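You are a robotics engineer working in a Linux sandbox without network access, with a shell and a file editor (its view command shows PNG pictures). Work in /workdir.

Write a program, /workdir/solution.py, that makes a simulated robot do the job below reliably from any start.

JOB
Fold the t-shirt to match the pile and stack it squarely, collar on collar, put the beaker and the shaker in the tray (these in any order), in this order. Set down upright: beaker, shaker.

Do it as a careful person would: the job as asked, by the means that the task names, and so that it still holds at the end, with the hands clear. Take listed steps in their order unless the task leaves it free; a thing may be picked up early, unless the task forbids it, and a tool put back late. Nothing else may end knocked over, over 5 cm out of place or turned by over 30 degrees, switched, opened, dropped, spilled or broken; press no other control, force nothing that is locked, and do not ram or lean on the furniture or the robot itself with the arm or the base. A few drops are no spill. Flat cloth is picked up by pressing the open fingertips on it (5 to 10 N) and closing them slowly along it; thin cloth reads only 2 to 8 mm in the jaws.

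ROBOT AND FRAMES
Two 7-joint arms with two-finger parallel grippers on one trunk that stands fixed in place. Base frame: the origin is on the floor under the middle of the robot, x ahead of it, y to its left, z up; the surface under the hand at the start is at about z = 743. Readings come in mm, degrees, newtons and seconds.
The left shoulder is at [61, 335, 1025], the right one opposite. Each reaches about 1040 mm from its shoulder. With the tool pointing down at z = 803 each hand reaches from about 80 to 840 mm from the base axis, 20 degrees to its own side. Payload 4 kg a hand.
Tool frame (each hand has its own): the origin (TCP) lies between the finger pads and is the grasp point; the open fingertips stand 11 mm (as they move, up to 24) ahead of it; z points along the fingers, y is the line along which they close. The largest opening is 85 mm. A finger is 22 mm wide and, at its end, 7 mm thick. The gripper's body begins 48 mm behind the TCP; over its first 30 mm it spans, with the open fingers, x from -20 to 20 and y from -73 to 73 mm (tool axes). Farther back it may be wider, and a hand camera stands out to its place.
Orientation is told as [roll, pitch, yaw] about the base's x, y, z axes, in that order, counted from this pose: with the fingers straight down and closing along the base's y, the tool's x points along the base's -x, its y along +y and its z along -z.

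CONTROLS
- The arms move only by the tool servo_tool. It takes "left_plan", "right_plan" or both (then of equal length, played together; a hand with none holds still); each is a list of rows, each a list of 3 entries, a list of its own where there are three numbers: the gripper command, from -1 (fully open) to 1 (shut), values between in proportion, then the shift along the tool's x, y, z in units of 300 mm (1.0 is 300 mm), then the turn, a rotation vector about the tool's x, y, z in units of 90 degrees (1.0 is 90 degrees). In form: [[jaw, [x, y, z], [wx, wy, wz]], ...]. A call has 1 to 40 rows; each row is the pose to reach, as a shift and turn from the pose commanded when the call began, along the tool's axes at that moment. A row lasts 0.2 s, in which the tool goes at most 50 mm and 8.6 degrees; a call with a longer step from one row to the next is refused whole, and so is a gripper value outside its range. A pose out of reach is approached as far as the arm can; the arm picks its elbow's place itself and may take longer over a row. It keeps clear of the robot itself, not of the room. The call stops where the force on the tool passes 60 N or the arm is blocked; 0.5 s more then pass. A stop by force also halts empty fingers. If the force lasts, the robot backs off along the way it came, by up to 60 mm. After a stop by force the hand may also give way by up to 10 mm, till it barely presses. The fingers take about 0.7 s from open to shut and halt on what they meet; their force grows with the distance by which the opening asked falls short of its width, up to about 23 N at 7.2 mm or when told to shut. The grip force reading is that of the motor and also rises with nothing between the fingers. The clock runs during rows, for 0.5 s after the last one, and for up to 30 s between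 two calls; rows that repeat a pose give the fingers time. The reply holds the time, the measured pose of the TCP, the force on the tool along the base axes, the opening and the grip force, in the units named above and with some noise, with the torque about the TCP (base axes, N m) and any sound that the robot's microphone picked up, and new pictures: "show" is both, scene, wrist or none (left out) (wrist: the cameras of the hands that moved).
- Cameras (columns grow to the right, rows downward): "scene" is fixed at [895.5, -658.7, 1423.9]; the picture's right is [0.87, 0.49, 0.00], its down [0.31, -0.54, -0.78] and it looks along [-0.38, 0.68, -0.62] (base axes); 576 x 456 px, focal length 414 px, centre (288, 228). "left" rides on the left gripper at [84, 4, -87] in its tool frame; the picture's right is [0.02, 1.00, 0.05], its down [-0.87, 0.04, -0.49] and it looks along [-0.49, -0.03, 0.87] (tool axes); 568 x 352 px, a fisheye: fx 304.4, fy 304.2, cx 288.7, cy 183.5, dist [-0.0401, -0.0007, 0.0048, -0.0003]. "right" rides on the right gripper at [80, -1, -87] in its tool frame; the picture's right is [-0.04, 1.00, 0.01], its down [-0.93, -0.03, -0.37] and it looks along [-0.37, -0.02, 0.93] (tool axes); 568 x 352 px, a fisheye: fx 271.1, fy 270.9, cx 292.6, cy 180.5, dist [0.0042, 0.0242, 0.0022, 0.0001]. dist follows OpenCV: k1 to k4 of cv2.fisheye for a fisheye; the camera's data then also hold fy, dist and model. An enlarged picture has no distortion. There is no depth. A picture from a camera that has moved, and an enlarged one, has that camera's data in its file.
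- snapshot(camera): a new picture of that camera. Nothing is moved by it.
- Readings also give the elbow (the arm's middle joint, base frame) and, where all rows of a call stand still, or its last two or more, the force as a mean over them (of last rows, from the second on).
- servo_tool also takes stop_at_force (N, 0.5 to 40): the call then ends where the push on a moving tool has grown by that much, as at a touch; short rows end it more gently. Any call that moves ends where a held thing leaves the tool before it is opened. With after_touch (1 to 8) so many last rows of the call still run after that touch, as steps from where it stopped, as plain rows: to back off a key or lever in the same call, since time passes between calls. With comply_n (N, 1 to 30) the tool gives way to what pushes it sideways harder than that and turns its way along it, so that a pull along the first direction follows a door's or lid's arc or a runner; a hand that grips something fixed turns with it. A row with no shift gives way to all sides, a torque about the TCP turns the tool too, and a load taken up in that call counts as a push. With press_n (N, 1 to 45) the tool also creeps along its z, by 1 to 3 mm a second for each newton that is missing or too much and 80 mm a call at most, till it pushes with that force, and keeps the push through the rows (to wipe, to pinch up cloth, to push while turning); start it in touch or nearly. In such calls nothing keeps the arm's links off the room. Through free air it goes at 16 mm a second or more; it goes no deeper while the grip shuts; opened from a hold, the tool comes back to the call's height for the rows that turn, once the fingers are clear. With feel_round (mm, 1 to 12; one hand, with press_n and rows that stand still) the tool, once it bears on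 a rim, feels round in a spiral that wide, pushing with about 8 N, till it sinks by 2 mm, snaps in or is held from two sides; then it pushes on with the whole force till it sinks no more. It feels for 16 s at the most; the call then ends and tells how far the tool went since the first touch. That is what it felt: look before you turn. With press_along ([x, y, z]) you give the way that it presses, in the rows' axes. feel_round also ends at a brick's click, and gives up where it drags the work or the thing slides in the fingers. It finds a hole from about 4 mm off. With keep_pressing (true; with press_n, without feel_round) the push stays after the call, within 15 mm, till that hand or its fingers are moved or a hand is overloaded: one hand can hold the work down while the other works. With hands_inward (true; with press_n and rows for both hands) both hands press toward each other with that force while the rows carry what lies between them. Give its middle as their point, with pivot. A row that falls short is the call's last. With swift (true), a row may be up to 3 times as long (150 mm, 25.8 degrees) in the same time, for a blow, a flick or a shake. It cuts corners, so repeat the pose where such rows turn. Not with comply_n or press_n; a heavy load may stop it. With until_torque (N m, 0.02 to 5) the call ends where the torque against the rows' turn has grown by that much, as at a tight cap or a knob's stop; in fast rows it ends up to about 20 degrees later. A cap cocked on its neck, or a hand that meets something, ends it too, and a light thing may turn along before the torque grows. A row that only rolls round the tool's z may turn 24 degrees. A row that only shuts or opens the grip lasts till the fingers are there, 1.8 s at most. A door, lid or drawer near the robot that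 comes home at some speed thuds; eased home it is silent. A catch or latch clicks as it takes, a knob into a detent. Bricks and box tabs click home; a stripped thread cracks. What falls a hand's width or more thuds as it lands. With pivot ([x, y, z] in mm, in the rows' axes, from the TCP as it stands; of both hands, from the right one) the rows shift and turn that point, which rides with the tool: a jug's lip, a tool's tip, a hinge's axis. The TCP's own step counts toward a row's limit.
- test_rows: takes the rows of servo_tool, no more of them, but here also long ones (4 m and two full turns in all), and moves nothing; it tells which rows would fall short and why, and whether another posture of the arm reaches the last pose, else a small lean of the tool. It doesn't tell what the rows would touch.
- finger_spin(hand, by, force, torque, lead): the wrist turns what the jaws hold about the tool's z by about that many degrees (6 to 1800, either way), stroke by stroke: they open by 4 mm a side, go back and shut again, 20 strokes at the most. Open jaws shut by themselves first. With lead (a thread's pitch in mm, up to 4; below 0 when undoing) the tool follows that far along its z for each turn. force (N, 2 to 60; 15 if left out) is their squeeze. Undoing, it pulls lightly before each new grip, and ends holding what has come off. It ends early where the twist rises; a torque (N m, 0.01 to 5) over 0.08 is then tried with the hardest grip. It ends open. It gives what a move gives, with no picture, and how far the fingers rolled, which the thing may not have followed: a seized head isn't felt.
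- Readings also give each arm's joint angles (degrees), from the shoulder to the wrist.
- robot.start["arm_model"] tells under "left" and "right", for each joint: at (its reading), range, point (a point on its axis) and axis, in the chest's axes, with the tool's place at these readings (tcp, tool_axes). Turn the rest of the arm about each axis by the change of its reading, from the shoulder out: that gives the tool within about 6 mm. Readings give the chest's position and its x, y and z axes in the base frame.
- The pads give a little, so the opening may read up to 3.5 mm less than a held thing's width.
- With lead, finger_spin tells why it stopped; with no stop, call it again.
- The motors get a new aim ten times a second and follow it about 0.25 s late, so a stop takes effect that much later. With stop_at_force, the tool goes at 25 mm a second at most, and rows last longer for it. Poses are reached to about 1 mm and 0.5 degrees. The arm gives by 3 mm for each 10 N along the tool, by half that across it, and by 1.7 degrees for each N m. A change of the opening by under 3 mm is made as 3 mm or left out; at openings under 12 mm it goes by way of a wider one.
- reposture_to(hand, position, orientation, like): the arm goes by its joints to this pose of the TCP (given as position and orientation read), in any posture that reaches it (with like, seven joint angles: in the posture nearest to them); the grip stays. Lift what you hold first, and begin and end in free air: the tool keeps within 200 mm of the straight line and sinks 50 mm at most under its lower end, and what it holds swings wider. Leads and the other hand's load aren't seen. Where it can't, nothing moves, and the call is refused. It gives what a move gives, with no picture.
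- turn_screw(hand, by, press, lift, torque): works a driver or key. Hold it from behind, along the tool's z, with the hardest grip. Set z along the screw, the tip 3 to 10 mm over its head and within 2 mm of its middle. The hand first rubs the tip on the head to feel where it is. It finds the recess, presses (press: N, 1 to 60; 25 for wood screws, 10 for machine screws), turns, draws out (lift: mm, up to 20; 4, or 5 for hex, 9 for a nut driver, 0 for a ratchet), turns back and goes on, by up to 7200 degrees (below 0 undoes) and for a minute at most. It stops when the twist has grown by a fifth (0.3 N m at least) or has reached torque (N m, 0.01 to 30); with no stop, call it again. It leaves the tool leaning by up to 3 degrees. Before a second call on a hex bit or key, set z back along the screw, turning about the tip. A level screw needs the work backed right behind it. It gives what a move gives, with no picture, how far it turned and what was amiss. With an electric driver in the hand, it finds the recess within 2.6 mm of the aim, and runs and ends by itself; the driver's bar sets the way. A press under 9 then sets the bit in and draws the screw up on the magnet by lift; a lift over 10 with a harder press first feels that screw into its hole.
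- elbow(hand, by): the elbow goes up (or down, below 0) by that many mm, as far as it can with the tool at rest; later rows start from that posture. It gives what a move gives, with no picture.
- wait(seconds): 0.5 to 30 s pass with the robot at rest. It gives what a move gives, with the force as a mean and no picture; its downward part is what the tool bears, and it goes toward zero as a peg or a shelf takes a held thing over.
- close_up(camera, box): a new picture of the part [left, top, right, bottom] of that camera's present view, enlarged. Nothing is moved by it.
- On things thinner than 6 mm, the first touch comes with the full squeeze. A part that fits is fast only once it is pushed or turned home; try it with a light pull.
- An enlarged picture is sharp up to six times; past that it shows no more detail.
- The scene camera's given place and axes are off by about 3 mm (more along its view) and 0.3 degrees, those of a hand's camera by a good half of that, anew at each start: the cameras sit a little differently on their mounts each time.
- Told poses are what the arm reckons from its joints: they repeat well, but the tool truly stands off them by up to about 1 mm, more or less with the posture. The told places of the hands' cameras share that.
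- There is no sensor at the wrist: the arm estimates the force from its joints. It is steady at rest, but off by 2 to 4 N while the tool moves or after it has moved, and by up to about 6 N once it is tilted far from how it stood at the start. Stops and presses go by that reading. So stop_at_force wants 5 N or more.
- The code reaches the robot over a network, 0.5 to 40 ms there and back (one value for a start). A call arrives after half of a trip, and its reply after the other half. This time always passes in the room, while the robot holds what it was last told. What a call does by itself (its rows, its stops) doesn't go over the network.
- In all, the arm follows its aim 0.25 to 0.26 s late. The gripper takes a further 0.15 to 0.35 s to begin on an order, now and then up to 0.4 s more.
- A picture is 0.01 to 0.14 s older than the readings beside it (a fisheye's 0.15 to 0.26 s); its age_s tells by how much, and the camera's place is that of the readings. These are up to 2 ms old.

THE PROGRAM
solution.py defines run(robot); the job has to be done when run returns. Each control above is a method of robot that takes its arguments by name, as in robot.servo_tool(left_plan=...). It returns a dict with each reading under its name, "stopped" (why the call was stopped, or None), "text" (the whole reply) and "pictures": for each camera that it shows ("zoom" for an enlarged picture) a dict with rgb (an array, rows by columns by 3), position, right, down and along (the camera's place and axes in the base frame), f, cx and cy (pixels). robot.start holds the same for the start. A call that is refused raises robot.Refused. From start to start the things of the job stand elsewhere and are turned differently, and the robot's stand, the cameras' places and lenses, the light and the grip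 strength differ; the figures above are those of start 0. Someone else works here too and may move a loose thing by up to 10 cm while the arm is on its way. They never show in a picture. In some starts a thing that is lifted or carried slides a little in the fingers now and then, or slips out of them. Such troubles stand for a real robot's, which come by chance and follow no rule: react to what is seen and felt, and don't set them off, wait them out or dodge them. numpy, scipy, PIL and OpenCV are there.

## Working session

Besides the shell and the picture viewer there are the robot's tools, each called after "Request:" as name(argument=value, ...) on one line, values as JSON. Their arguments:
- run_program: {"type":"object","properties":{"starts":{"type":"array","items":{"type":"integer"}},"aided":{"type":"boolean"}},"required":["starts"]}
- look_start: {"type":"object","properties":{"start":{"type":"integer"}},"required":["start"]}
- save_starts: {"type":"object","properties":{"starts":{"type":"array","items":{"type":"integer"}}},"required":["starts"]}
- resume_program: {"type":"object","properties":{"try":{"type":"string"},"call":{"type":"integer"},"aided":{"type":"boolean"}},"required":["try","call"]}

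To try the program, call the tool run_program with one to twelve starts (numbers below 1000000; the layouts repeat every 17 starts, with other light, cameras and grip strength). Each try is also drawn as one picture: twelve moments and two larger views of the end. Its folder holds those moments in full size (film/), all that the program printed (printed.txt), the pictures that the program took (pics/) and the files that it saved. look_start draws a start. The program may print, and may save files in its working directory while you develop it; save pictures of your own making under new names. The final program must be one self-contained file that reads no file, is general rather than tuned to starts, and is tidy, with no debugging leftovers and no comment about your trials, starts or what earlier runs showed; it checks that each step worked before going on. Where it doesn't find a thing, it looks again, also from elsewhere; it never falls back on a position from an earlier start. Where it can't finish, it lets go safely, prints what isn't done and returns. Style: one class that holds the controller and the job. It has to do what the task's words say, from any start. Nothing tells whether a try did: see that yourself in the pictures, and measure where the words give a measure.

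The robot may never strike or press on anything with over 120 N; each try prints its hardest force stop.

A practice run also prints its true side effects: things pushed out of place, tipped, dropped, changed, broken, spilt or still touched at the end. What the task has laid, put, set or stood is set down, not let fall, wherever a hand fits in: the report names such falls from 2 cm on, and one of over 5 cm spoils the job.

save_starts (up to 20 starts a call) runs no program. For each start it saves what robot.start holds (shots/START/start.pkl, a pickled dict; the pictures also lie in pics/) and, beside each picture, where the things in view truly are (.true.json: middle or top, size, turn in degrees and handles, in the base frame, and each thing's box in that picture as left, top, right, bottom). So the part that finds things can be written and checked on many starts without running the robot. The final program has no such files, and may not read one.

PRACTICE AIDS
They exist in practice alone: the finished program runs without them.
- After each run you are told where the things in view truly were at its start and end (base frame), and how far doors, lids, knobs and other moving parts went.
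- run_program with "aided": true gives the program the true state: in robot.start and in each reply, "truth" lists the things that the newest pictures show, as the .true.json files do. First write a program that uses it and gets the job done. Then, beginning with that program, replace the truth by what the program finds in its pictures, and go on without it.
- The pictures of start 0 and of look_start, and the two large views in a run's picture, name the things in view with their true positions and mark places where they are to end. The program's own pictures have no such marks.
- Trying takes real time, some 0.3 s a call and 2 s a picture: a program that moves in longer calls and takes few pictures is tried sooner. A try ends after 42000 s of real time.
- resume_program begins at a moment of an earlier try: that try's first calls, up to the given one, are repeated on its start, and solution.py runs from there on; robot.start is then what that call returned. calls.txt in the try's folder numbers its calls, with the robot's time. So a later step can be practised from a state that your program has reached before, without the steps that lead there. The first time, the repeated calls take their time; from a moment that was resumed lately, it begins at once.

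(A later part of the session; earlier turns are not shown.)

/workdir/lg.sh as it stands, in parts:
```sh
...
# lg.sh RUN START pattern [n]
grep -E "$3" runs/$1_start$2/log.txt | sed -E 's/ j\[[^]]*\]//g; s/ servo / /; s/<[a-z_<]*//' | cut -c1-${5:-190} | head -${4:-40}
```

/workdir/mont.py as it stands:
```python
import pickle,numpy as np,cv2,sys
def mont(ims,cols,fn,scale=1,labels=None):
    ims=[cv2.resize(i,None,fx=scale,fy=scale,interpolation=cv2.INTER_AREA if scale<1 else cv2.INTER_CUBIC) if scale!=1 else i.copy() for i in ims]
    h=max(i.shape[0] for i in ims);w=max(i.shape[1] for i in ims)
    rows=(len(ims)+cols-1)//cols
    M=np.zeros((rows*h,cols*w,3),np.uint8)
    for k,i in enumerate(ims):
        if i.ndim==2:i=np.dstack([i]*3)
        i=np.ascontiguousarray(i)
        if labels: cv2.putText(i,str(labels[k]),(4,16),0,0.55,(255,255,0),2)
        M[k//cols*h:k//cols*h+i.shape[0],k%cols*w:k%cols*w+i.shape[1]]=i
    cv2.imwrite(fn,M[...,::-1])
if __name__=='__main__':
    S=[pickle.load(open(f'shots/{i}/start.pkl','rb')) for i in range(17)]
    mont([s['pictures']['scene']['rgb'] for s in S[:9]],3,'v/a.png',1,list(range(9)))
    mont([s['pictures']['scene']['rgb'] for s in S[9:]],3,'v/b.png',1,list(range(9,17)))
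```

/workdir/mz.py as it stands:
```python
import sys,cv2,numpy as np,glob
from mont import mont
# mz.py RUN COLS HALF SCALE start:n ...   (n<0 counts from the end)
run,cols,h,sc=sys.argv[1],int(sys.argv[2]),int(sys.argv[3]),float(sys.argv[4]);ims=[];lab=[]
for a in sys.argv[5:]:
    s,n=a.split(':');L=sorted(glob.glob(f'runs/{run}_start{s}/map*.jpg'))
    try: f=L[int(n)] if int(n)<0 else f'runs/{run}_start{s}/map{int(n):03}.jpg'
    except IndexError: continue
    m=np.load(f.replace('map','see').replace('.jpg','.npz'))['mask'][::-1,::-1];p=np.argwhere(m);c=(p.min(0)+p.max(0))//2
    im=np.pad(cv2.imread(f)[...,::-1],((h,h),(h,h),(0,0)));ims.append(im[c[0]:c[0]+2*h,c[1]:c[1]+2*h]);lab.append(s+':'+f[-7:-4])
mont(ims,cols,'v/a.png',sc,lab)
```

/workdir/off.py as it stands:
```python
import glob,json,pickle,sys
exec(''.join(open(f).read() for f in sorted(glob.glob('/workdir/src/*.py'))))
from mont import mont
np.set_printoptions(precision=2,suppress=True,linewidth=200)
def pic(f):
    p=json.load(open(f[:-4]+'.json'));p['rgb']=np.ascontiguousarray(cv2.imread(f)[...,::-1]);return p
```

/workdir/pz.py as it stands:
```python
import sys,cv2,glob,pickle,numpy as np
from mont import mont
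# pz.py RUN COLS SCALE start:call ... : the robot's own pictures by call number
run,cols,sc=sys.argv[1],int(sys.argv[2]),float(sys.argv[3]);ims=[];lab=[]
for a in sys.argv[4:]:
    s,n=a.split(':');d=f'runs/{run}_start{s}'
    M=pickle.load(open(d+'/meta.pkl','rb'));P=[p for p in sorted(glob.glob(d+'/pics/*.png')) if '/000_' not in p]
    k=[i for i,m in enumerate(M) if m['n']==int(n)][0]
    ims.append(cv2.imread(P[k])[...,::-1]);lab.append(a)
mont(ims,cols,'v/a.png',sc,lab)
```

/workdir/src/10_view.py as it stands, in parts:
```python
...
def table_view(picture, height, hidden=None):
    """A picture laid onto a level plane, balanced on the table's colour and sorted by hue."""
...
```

View /workdir/v/a.png

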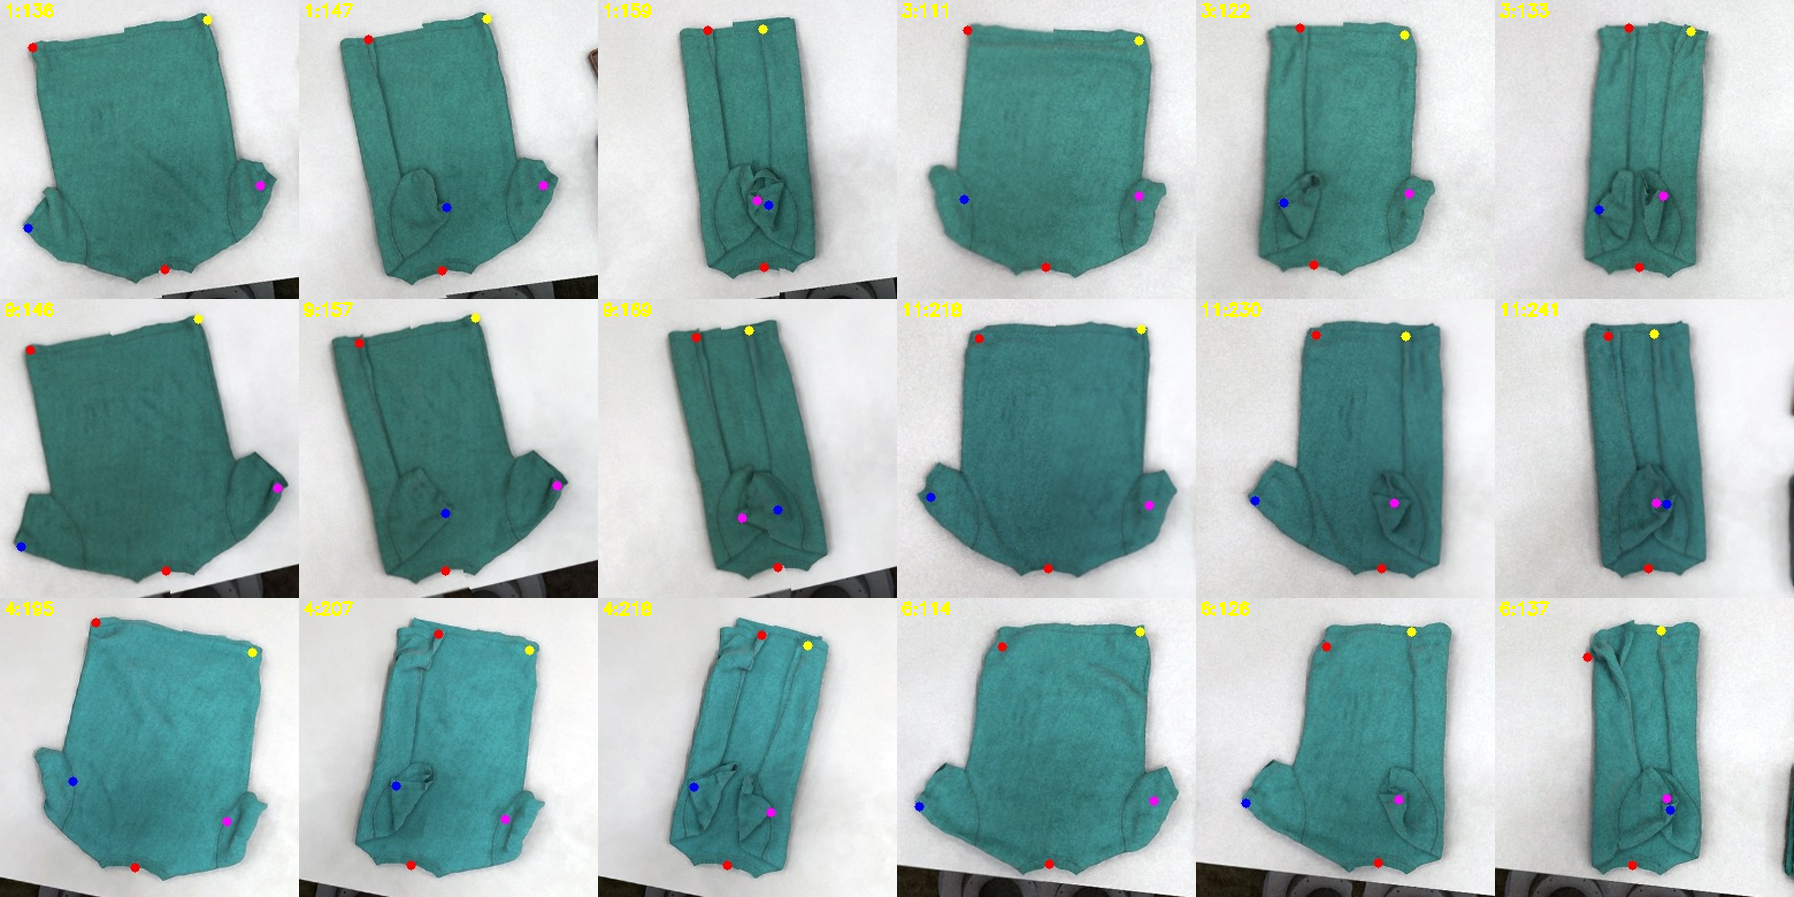

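```bash
cd /workdir && grep -E '^#(104|105|108|109|111|114) ' runs/014_start12/log.txt | cut -c1-250; grep -E '^#(91|92|95|96|97|98|99) ' runs/014_start8/log.txt | cut -c1-250; tail -4 runs/014_start12/log.txt | cut -c1-200; for s in 0 1 2 4 6 9 11; do grep -E 'lay_flat' runs/014_start$s/log.txt | grep -E 'pinch|follow' | grep -vE 'h(8|9|1.)\.[0-9] \[[^]]*\] g2[56]' | sed -E 's/ j\[[^]]*\]//g; s/ F\[[^]]*\]//g; s/ servo / /; s/<[a-z_<]*//; s/ w[0-9]+//' | sed "s/^/$s /"; done
```

```text
#104 servo travel<go_home<draw_out w178 t176.1 R[503,-305] h518.1 [0,30,0] g85.1 F[ 0.4  2.7 -1. ] j[-22,-2,-25,72,1,80,-3]
#105 servo travel<grab_heap<draw_out w180 t178.4 L[476,450] h123.8 [11,0,0] g60.1 F[0.9 1.4 1.5] j[122,-42,116,104,43,63,-33]
#108 servo follow<draw_out<spread w401 t186.6 L[531,136] h477.2 [12,15,0] g7.3 F[ 0.5  2.6 -1.4] j[176,-34,97,47,56,114,-58]
#109 servo follow<draw_out<spread w432 t187.7 L[532,135] h478.0 [12,15,0] g7.3 F[ 0.8  2.5 -1.5] j[176,-36,93,47,59,115,-59]
#111 servo follow<draw_out<spread w473 t189.1 L[532,133] h478.6 [12,16,0] g7.3 F[ 1.   2.  -1.2] j[176,-35,93,47,59,115,-60]
#114 servo set_gap<persist<main w512 t193.4 L[532,134] h480.3 [12,16,-1] g85.1 F[ 0.4  1.2 -0.4] j[175,-34,96,47,56,114,-59] R[503,-307] h517.9 [0,30,0] g85.1 F[ 1.8  1.9 -0.7] j[-22,-2,-25,72,1,80,-3]
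#91 servo travel<go_home<draw_out w174 t166.5 R[344,-320] h519.3 [0,30,0] g84.0 F[ 0.7 -0.5 -1.5] j[61,-28,18,89,29,94,-36]
#92 servo travel<grab_heap<draw_out w176 t168.6 L[377,295] h124.0 [-5,0,0] g60.5 F[-1.6  0.5  0.8] j[129,-46,93,125,52,65,-58]
#95 servo follow<draw_out<spread w324 t175.2 L[408,60] h422.3 [-5,3,0] g4.5 F[-2.7  0.7 -0.5] j[176,-31,97,64,36,107,-60]
#96 servo follow<draw_out<spread w346 t176.1 L[410,59] h423.2 [-5,3,0] g4.5 F[-1.9 -0.1 -1.4] j[176,-34,93,63,39,109,-62]
#97 servo follow<draw_out<spread w374 t177.3 L[410,57] h424.4 [-5,3,0] g4.5 F[-0.5 -0.9 -1.9] j[176,-36,89,63,42,110,-64]
#98 servo follow<draw_out<spread w467 t180.8 L[379,293] h53.8 [-5,0,0] g4.5 F[-2.6 -2.6  0.3] j[134,-57,99,130,68,62,-71]
#99 servo set_gap<let_go<follow w522 t183.4 L[379,293] h53.8 [-5,0,0] g45.2 F[-2.5 -2.6  0.2] j[134,-57,99,130,68,62,-71]
    raise Trouble("the cloth slipped or caught")
<run_path>.Trouble: the cloth slipped or caught

END w783 cpu5
0 #130 pinch t248.1 L[519,380] h1.3 [-38,0,0] g4.3 R[685,210] h8.4 [93,38,0] g3.6
0 #131 follow t254.9 L[398,210] h4.8 [-68,0,0] g2.3 R[428,-28] h5.6 [52,0,0] g3.2
0 #142 pinch t280.9 L[384,216] h2.4 [-84,0,1] g4.3 R[367,-24] h2.0 [66,0,0] g4.9
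0 #143 follow t288.8 L[397,213] h6.3 [-74,0,0] g2.0 R[426,-25] h5.2 [76,0,0] g4.0
1 #105 pinch t202.2 L[645,158] h7.9 [-132,0,0] g26.5 R[437,-7] h7.4 [18,0,0] g26.0
1 #106 pinch t209.7 L[647,157] h1.3 [-132,0,0] g4.4 R[437,-5] h2.8 [18,0,1] g4.4
1 #107 follow t217.2 L[791,245] h3.2 [-62,7,0] g4.0 R[830,-12] h13.1 [68,37,0] g2.1
1 #118 pinch t247.2 L[425,177] h1.6 [95,0,-1] g3.1 R[492,-70] h2.0 [105,0,-1] g3.6
1 #119 follow t254.3 L[775,-94] h6.4 [-15,22,0] g2.3 R[518,-118] h6.5 [5,7,0] g3.1
1 #129 pinch t277.5 L[518,-125] h5.3 [9,23,0] g3.6 R[806,-77] h5.2 [29,16,0] g2.1
1 #130 follow t285.1 L[423,207] h3.9 [-81,0,0] g3.6 R[465,-76] h5.4 [-61,0,0] g2.1
2 #195 pinch t422.3 L[713,6] h3.4 [15,8,0] g3.6 R[504,-136] h2.4 [25,0,0] g4.8
2 #196 follow t429.0 L[489,140] h4.0 [55,0,0] g2.0 R[416,-104] h4.6 [65,0,0] g2.8
2 #207 pinch t458.9 L[836,55] h8.0 [-74,38,0] g2.0 R[770,-191] h3.2 [67,8,0] g2.8
2 #208 follow t466.1 L[847,46] h8.0 [-63,37,0] g2.0 R[790,-208] h4.5 [57,7,0] g2.8
4 #176 pinch t363.8 L[512,204] h2.2 [93,0,0] g3.1 R[641,-95] h2.4 [113,0,0] g2.9
4 #177 follow t367.7 L[776,228] h383.1 [-17,38,0] g3.1 R[472,136] h379.0 [33,22,0] g2.9
4 #178 follow t373.0 L[697,-241] h14.8 [-37,30,0] g3.1 R[388,-164] h10.2 [-7,0,0] g2.9
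4 #188 pinch t396.2 L[487,175] h2.3 [-5,0,0] g2.3 R[753,111] h5.6 [5,23,0] g2.3
4 #189 follow t403.9 L[786,37] h6.1 [-74,22,0] g2.3 R[735,-221] h4.6 [-74,0,-1] g2.3
6 #107 pinch t219.0 L[509,243] h2.2 [-41,1,0] g3.5 R[689,24] h3.4 [109,8,0] g2.5
6 #108 follow t225.4 L[429,132] h4.5 [-81,0,0] g3.5 R[401,-154] h4.3 [59,0,0] g2.5
6 #177 pinch t371.2 L[615,5] h2.2 [19,0,0] g4.0 R[381,-182] h2.3 [39,0,0] g2.5
6 #178 follow t378.0 L[704,-219] h7.4 [-42,30,0] g3.2 R[412,-153] h6.1 [-11,0,0] g2.0
9 #128 pinch t249.3 L[397,259] h3.6 [135,0,0] g2.4 R[679,68] h4.6 [105,15,0] g2.4
9 #129 follow t256.3 L[787,-39] h10.8 [5,23,0] g2.0 R[456,-117] h5.5 [-25,0,0] g2.0
9 #139 pinch t285.1 L[450,-123] h6.1 [14,15,0] g3.6 R[786,-40] h4.8 [23,16,0] g3.6
9 #140 follow t293.6 L[385,192] h4.5 [-77,0,-1] g3.2 R[459,-140] h4.2 [-67,0,-1] g3.2
11 #136 pinch t249.9 L[693,133] h2.8 [-136,0,0] g3.1 R[480,41] h4.1 [4,0,1] g0.0
11 #199 pinch t385.1 L[552,402] h2.5 [-39,0,0] g3.6 R[798,139] h9.6 [-9,46,1] g2.8
11 #200 follow t391.3 L[522,283] h6.0 [-79,0,0] g3.6 R[512,-57] h4.5 [-50,0,0] g2.5
11 #211 pinch t414.5 L[839,196] h7.7 [-70,30,0] g2.0 R[797,-22] h6.4 [60,23,0] g2.5
11 #212 follow t421.6 L[873,235] h8.8 [-50,30,0] g2.0 R[868,-3] h10.9 [60,45,0] g2.5
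```

```bash
cd /workdir && python mz.py 014 7 150 0.88 8:109 8:118 8:135 8:144 8:159 8:168 8:184 9:123 9:135 2:190 2:202 2:214 11:194 11:206 2>&1 | tail -1; ls runs/014_start8/map*
```

```text
runs/014_start8/map090.jpg
runs/014_start8/map109.jpg
runs/014_start8/map118.jpg
runs/014_start8/map135.jpg
runs/014_start8/map144.jpg
runs/014_start8/map159.jpg
runs/014_start8/map168.jpg
runs/014_start8/map184.jpg
runs/014_start8/map193.jpg
runs/014_start8/map209.jpg
runs/014_start8/map218.jpg
runs/014_start8/map232.jpg
runs/014_start8/map241.jpg
runs/014_start8/map260.jpg
```

View /workdir/v/a.png

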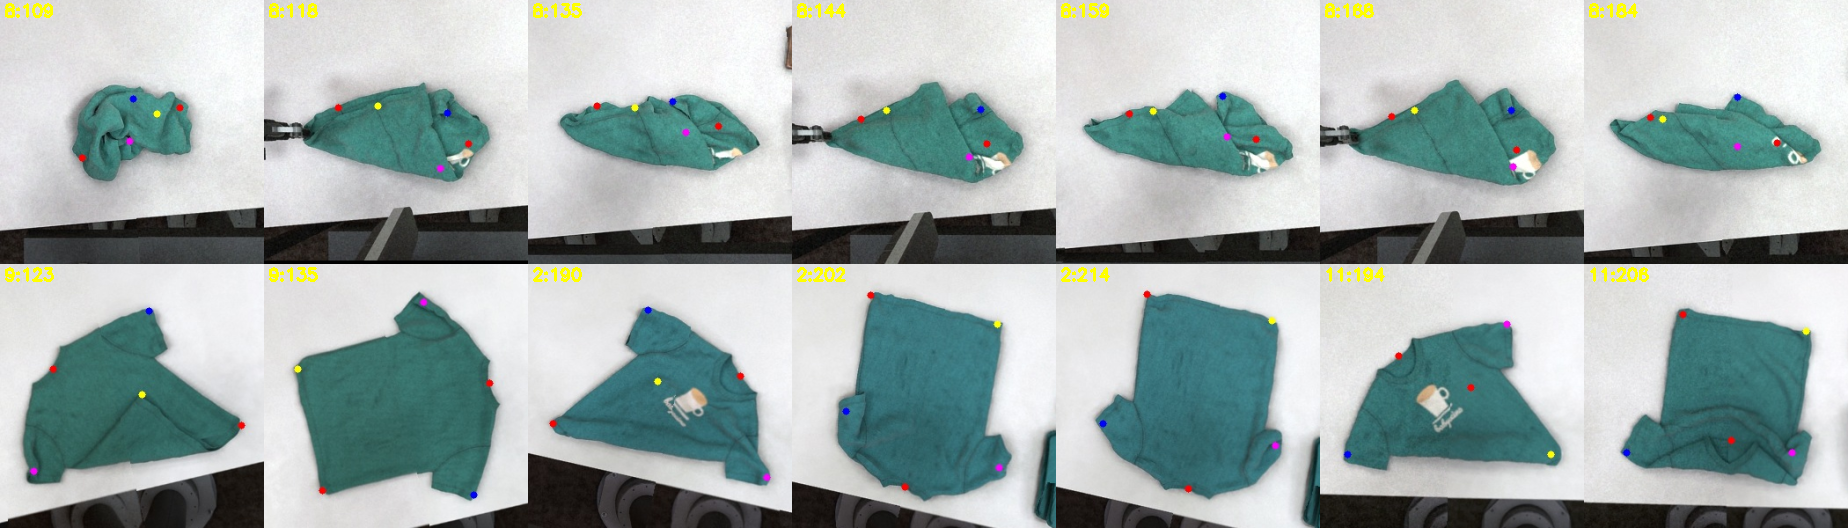

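```bash
cd /workdir && python - <<'E'
from off import *
ims=[];lab=[]
for s in range(17):
    p=pic(glob.glob(f'shots/{s}/pics/*scene.png')[0])
    v=table_view(p,743.)['rgb'][::-1,::-1]
    ims.append(np.clip(v*230/np.percentile(v,97),0,255).astype(np.uint8)[:520,50:950]);lab.append(str(s))
mont(ims,5,'v/a.png',0.4,lab)
E
grep -h 'shirt \[' runs/014_start9/log.txt | sed -E 's/.*(open.*)/\1/' | tr '\n' ';'; grep -h TABLE runs/014_start*/log.txt
```

```text
open0.18 top97;open0.18 top109;open0.19 top90;open0.19 top81;open0.19 top79;open0.51 top44;open0.51 top44;open0.51 top44;open0.51 top44;open0.52 top43;open0.22 top434;open0.21 top441;open0.22 top440;open0.23 top440;open0.22 top440;open0.69 top32;open0.67 top30;open0.68 top27;open0.68 top27;open0.68 top27;open0.44 top47;open0.43 top47;open0.26 top430;open0.28 top432;open0.27 top431;open0.27 top431;open0.25 top431;open0.24 top431;open0.75 top27;open0.74 top27;open0.76 top26;open0.76 top26;open0.75 top25;open0.95 top25;open0.95 top19;open0.96 top21;open0.94 top25;open0.93 top27;open0.93 top22;open0.96 top23;open0.96 top23;open0.97 top22;open0.76 top24;open0.76 top23;open0.76 top22;open0.76 top21;open0.76 top21;open0.56 top28;open0.56 top30;open0.56 top29;open0.56 top29;open0.56 top29;open0.54 top29;open0.54 top31;open0.54 top29;open0.54 top29;open0.53 top30;open0.26 top46;open0.27 top45;open0.31 top39;open0.31 top38;open0.31 top37;open0.28 top34;open0.3 top76;open0.31 top77;open0.31 top78;TABLE [329.3   0. ] 1.2 [-609.7  747.6] pile [-0.8  1.5] [0,229,189,37]
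TABLE [355.5   0. ] 8.2 [-646.7  709.9] pile [-0.2  1.1] [0,230,188,39]
TABLE [399.8   0. ] -1.5 [-585.5  767.8] pile [-1.  0.] [0,226,186,38]
TABLE [351.1   0. ] 11.2 [-647.4  713.9] pile [ 2.8 -1.3] [0,231,190,38]
TABLE [358.1   0. ] -12.8 [-680.3  675.8] pile [-3.3 -1.3] [0,230,188,38]
TABLE [311.5   0. ] -1.2 [-783.4  577.1] pile [-3.  1.] [-1,230,190,38]
TABLE [303.1   0. ] -11.2 [-784.   575.7] pile [1.5 0.5] [1,229,188,39]
TABLE [427.2   0. ] -0.2 [-776.6  586.4] pile [ 1. -2.] [0,232,188,40]
TABLE [318.5   0. ] -6.2 [-695.5  658. ] pile [-2.7  0.3] [1,231,189,38]
TABLE [287.2   0. ] 7.5 [-671.2  681.3] pile [-0.6  1.6] [1,231,189,37]
TABLE [226.9   0. ] 4.8 [-741.9  620.1] pile [-0.8 -3. ] [0,230,189,38]
TABLE [309.8   0. ] 13.0 [-891.4  470.6] pile [-0.8  1.2] [1,230,189,38]
```

View /workdir/v/a.png

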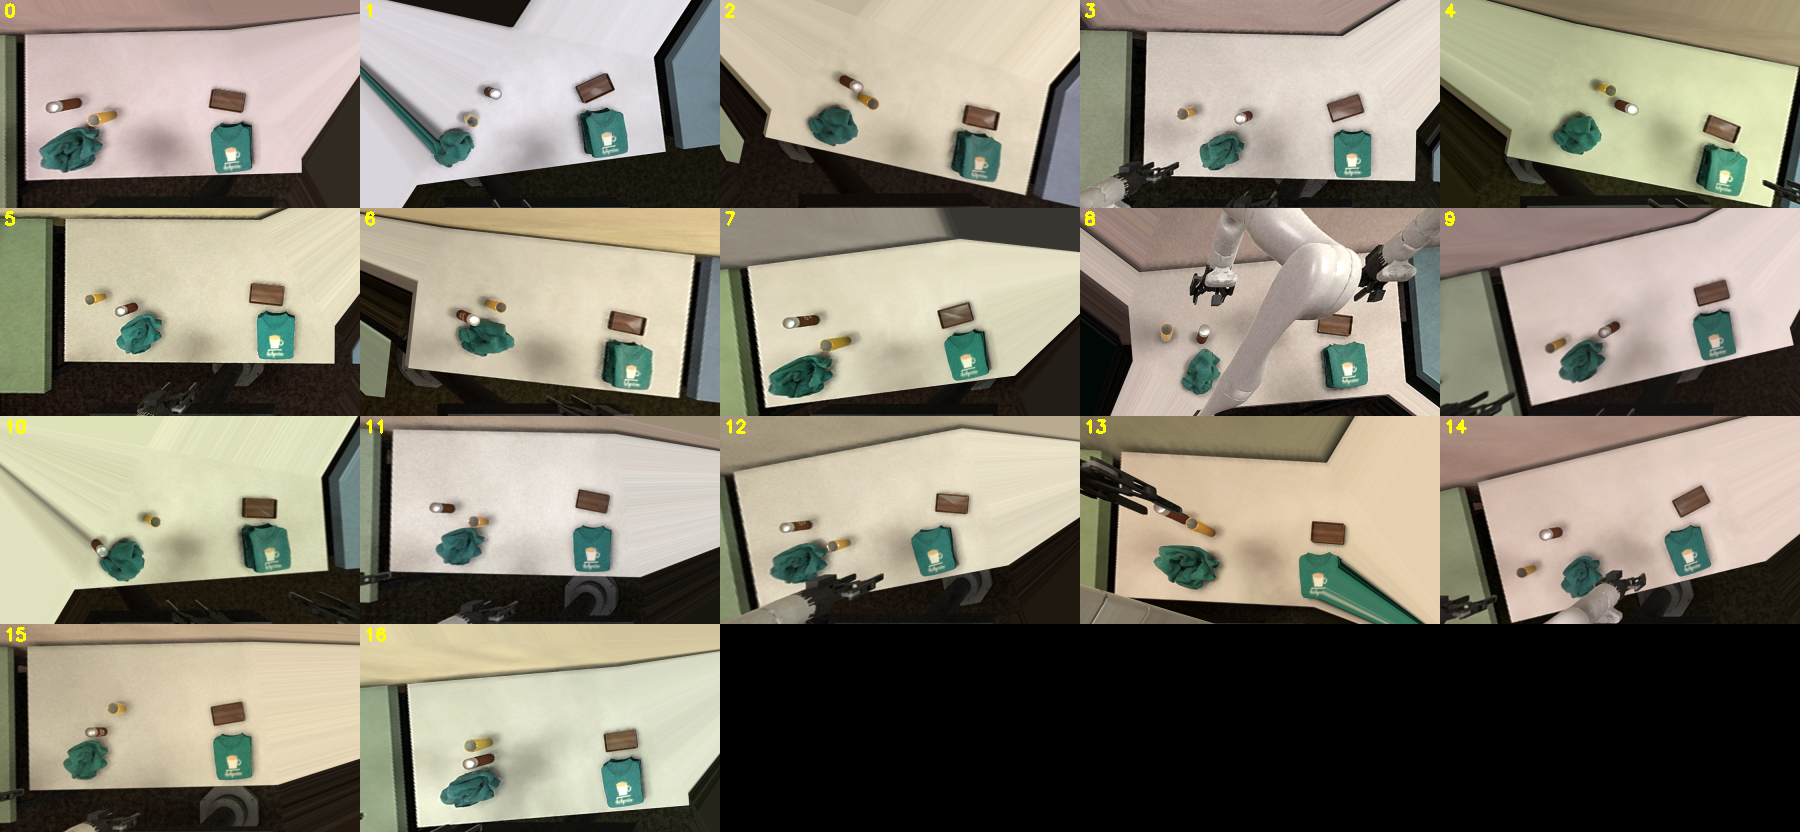

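```bash
cd /workdir && python - <<'E'
import json,glob
for s in sorted(int(d.split('/')[1]) for d in glob.glob('shots/*')):
    T={}
    for f in glob.glob(f'shots/{s}/pics/*.true.json'):
        for t in json.load(open(f))['things']: T[t['name']]=t
    print(s,[(n,T[n].get('size')) for n in ('beaker','shaker','tray') if n in T], T.get('tray',{}).get('top'))
print(T['beaker'],T['shaker'],T['tray'],T['folded teal t-shirt'])
E
grep -E 'close look<(sight|cup_is)' runs/014_start3/log.txt | cut -c1-40 | tr '\n' ' '; python pz.py 014 4 0.7 $(grep -E 'close look<(sight|cup_is)' runs/014_start3/log.txt | tail -4 | sed -E 's/#([0-9]+).*/3:\1/')
```

```text
0 [('beaker', [59.0, 58.0, 59.0]), ('shaker', [53.0, 53.0, 73.0]), ('tray', [152.0, 81.0])] [701.0, -247.0, 748.0]
1 [('beaker', [55.0, 54.0, 55.0]), ('shaker', [50.0, 50.0, 78.0]), ('tray', [151.0, 80.0])] [759.0, -273.0, 748.0]
2 [('beaker', [58.0, 57.0, 58.0]), ('shaker', [53.0, 53.0, 81.0]), ('tray', [148.0, 83.0])] [606.0, -423.0, 736.0]
3 [('beaker', [58.0, 57.0, 58.0]), ('shaker', [51.0, 51.0, 74.0]), ('tray', [156.0, 85.0])] [661.0, -432.0, 748.0]
4 [('beaker', [57.0, 56.0, 57.0]), ('shaker', [54.0, 54.0, 74.0]), ('tray', [158.0, 93.0, 15.0])] None
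5 [('beaker', [52.0, 50.0, 52.0]), ('shaker', [48.0, 48.0, 72.0]), ('tray', [170.0, 99.0, 16.0])] None
6 [('beaker', [54.0, 53.0, 54.0]), ('shaker', [51.0, 51.0, 75.0]), ('tray', [148.0, 81.0])] [617.0, -420.0, 744.0]
7 [('beaker', [61.0, 59.0, 61.0]), ('shaker', [52.0, 52.0, 73.0]), ('tray', [145.0, 83.0])] [665.0, -284.0, 750.0]
8 [('beaker', [59.0, 58.0, 59.0]), ('shaker', [54.0, 54.0, 77.0]), ('tray', [162.0, 98.0, 15.0])] None
9 [('beaker', [52.0, 51.0, 53.0]), ('shaker', [51.0, 51.0, 73.0]), ('tray', [152.0, 84.0])] [774.0, -459.0, 736.0]
10 [('beaker', [52.0, 51.0, 53.0]), ('shaker', [51.0, 51.0, 78.0]), ('tray', [157.0, 99.0, 15.0])] None
11 [('beaker', [56.0, 55.0, 57.0]), ('shaker', [49.0, 49.0, 74.0]), ('tray', [146.0, 83.0])] [766.0, -261.0, 743.0]
12 [('beaker', [53.0, 52.0, 54.0]), ('shaker', [47.0, 47.0, 79.0]), ('tray', [158.0, 94.0, 15.0])] None
13 [('beaker', [56.0, 55.0, 56.0]), ('shaker', [51.0, 51.0, 71.0]), ('tray', [159.0, 100.0, 15.0])] None
14 [('beaker', [53.0, 51.0, 53.0]), ('shaker', [54.0, 54.0, 78.0]), ('tray', [169.0, 97.0, 15.0])] None
15 [('beaker', [56.0, 55.0, 57.0]), ('shaker', [47.0, 47.0, 80.0]), ('tray', [147.0, 85.0])] [750.0, -243.0, 746.0]
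16 [('beaker', [60.0, 59.0, 61.0]), ('shaker', [50.0, 50.0, 78.0]), ('tray', [145.0, 80.0])] [620.0, -410.0, 745.0]
{'name': 'beaker', 'centre': [608.0, 256.0, 771.0], 'size': [60.0, 59.0, 61.0], 'yaw': 132.0, 'tilt': 0, 'foot_top_z': [741.0, 801.0], 'box': [217, 200, 260, 253]} {'name': 'shaker', 'centre': [530.0, 246.0, 780.0], 'size': [50.0, 50.0, 78.0], 'yaw': -142.0, 'tilt': 0, 'foot_top_z': [741.0, 819.0], 'box': [206, 154, 249, 208]} {'name': 'tray', 'top': [620.0, -410.0, 745.0], 'size': [145.0, 80.0], 'yaw': -82.0} {'name': 'folded teal t-shirt', 'centre': [436.0, -424.0, 751.0], 'size': [189.0, 229.0, 21.0], 'yaw': -84.0, 'tilt': 0, 'foot_top_z': [738.0, 763.0], 'box': [-47, 96, -16, 180]}
#26 close look<sight_cup<take_cup w47 #29 close look<cup_is_there<cup_is_there #48 close look<sight_cup<take_cup w88 #51 close look<cup_is_there<cup_is_there #165 close look<sight_cup<take_cup w2901 #168 close look<cup_is_there<cup_is_ther #185 close look<sight_cup<take_cup w2937 #188 close look<cup_is_there<cup_is_ther 
```

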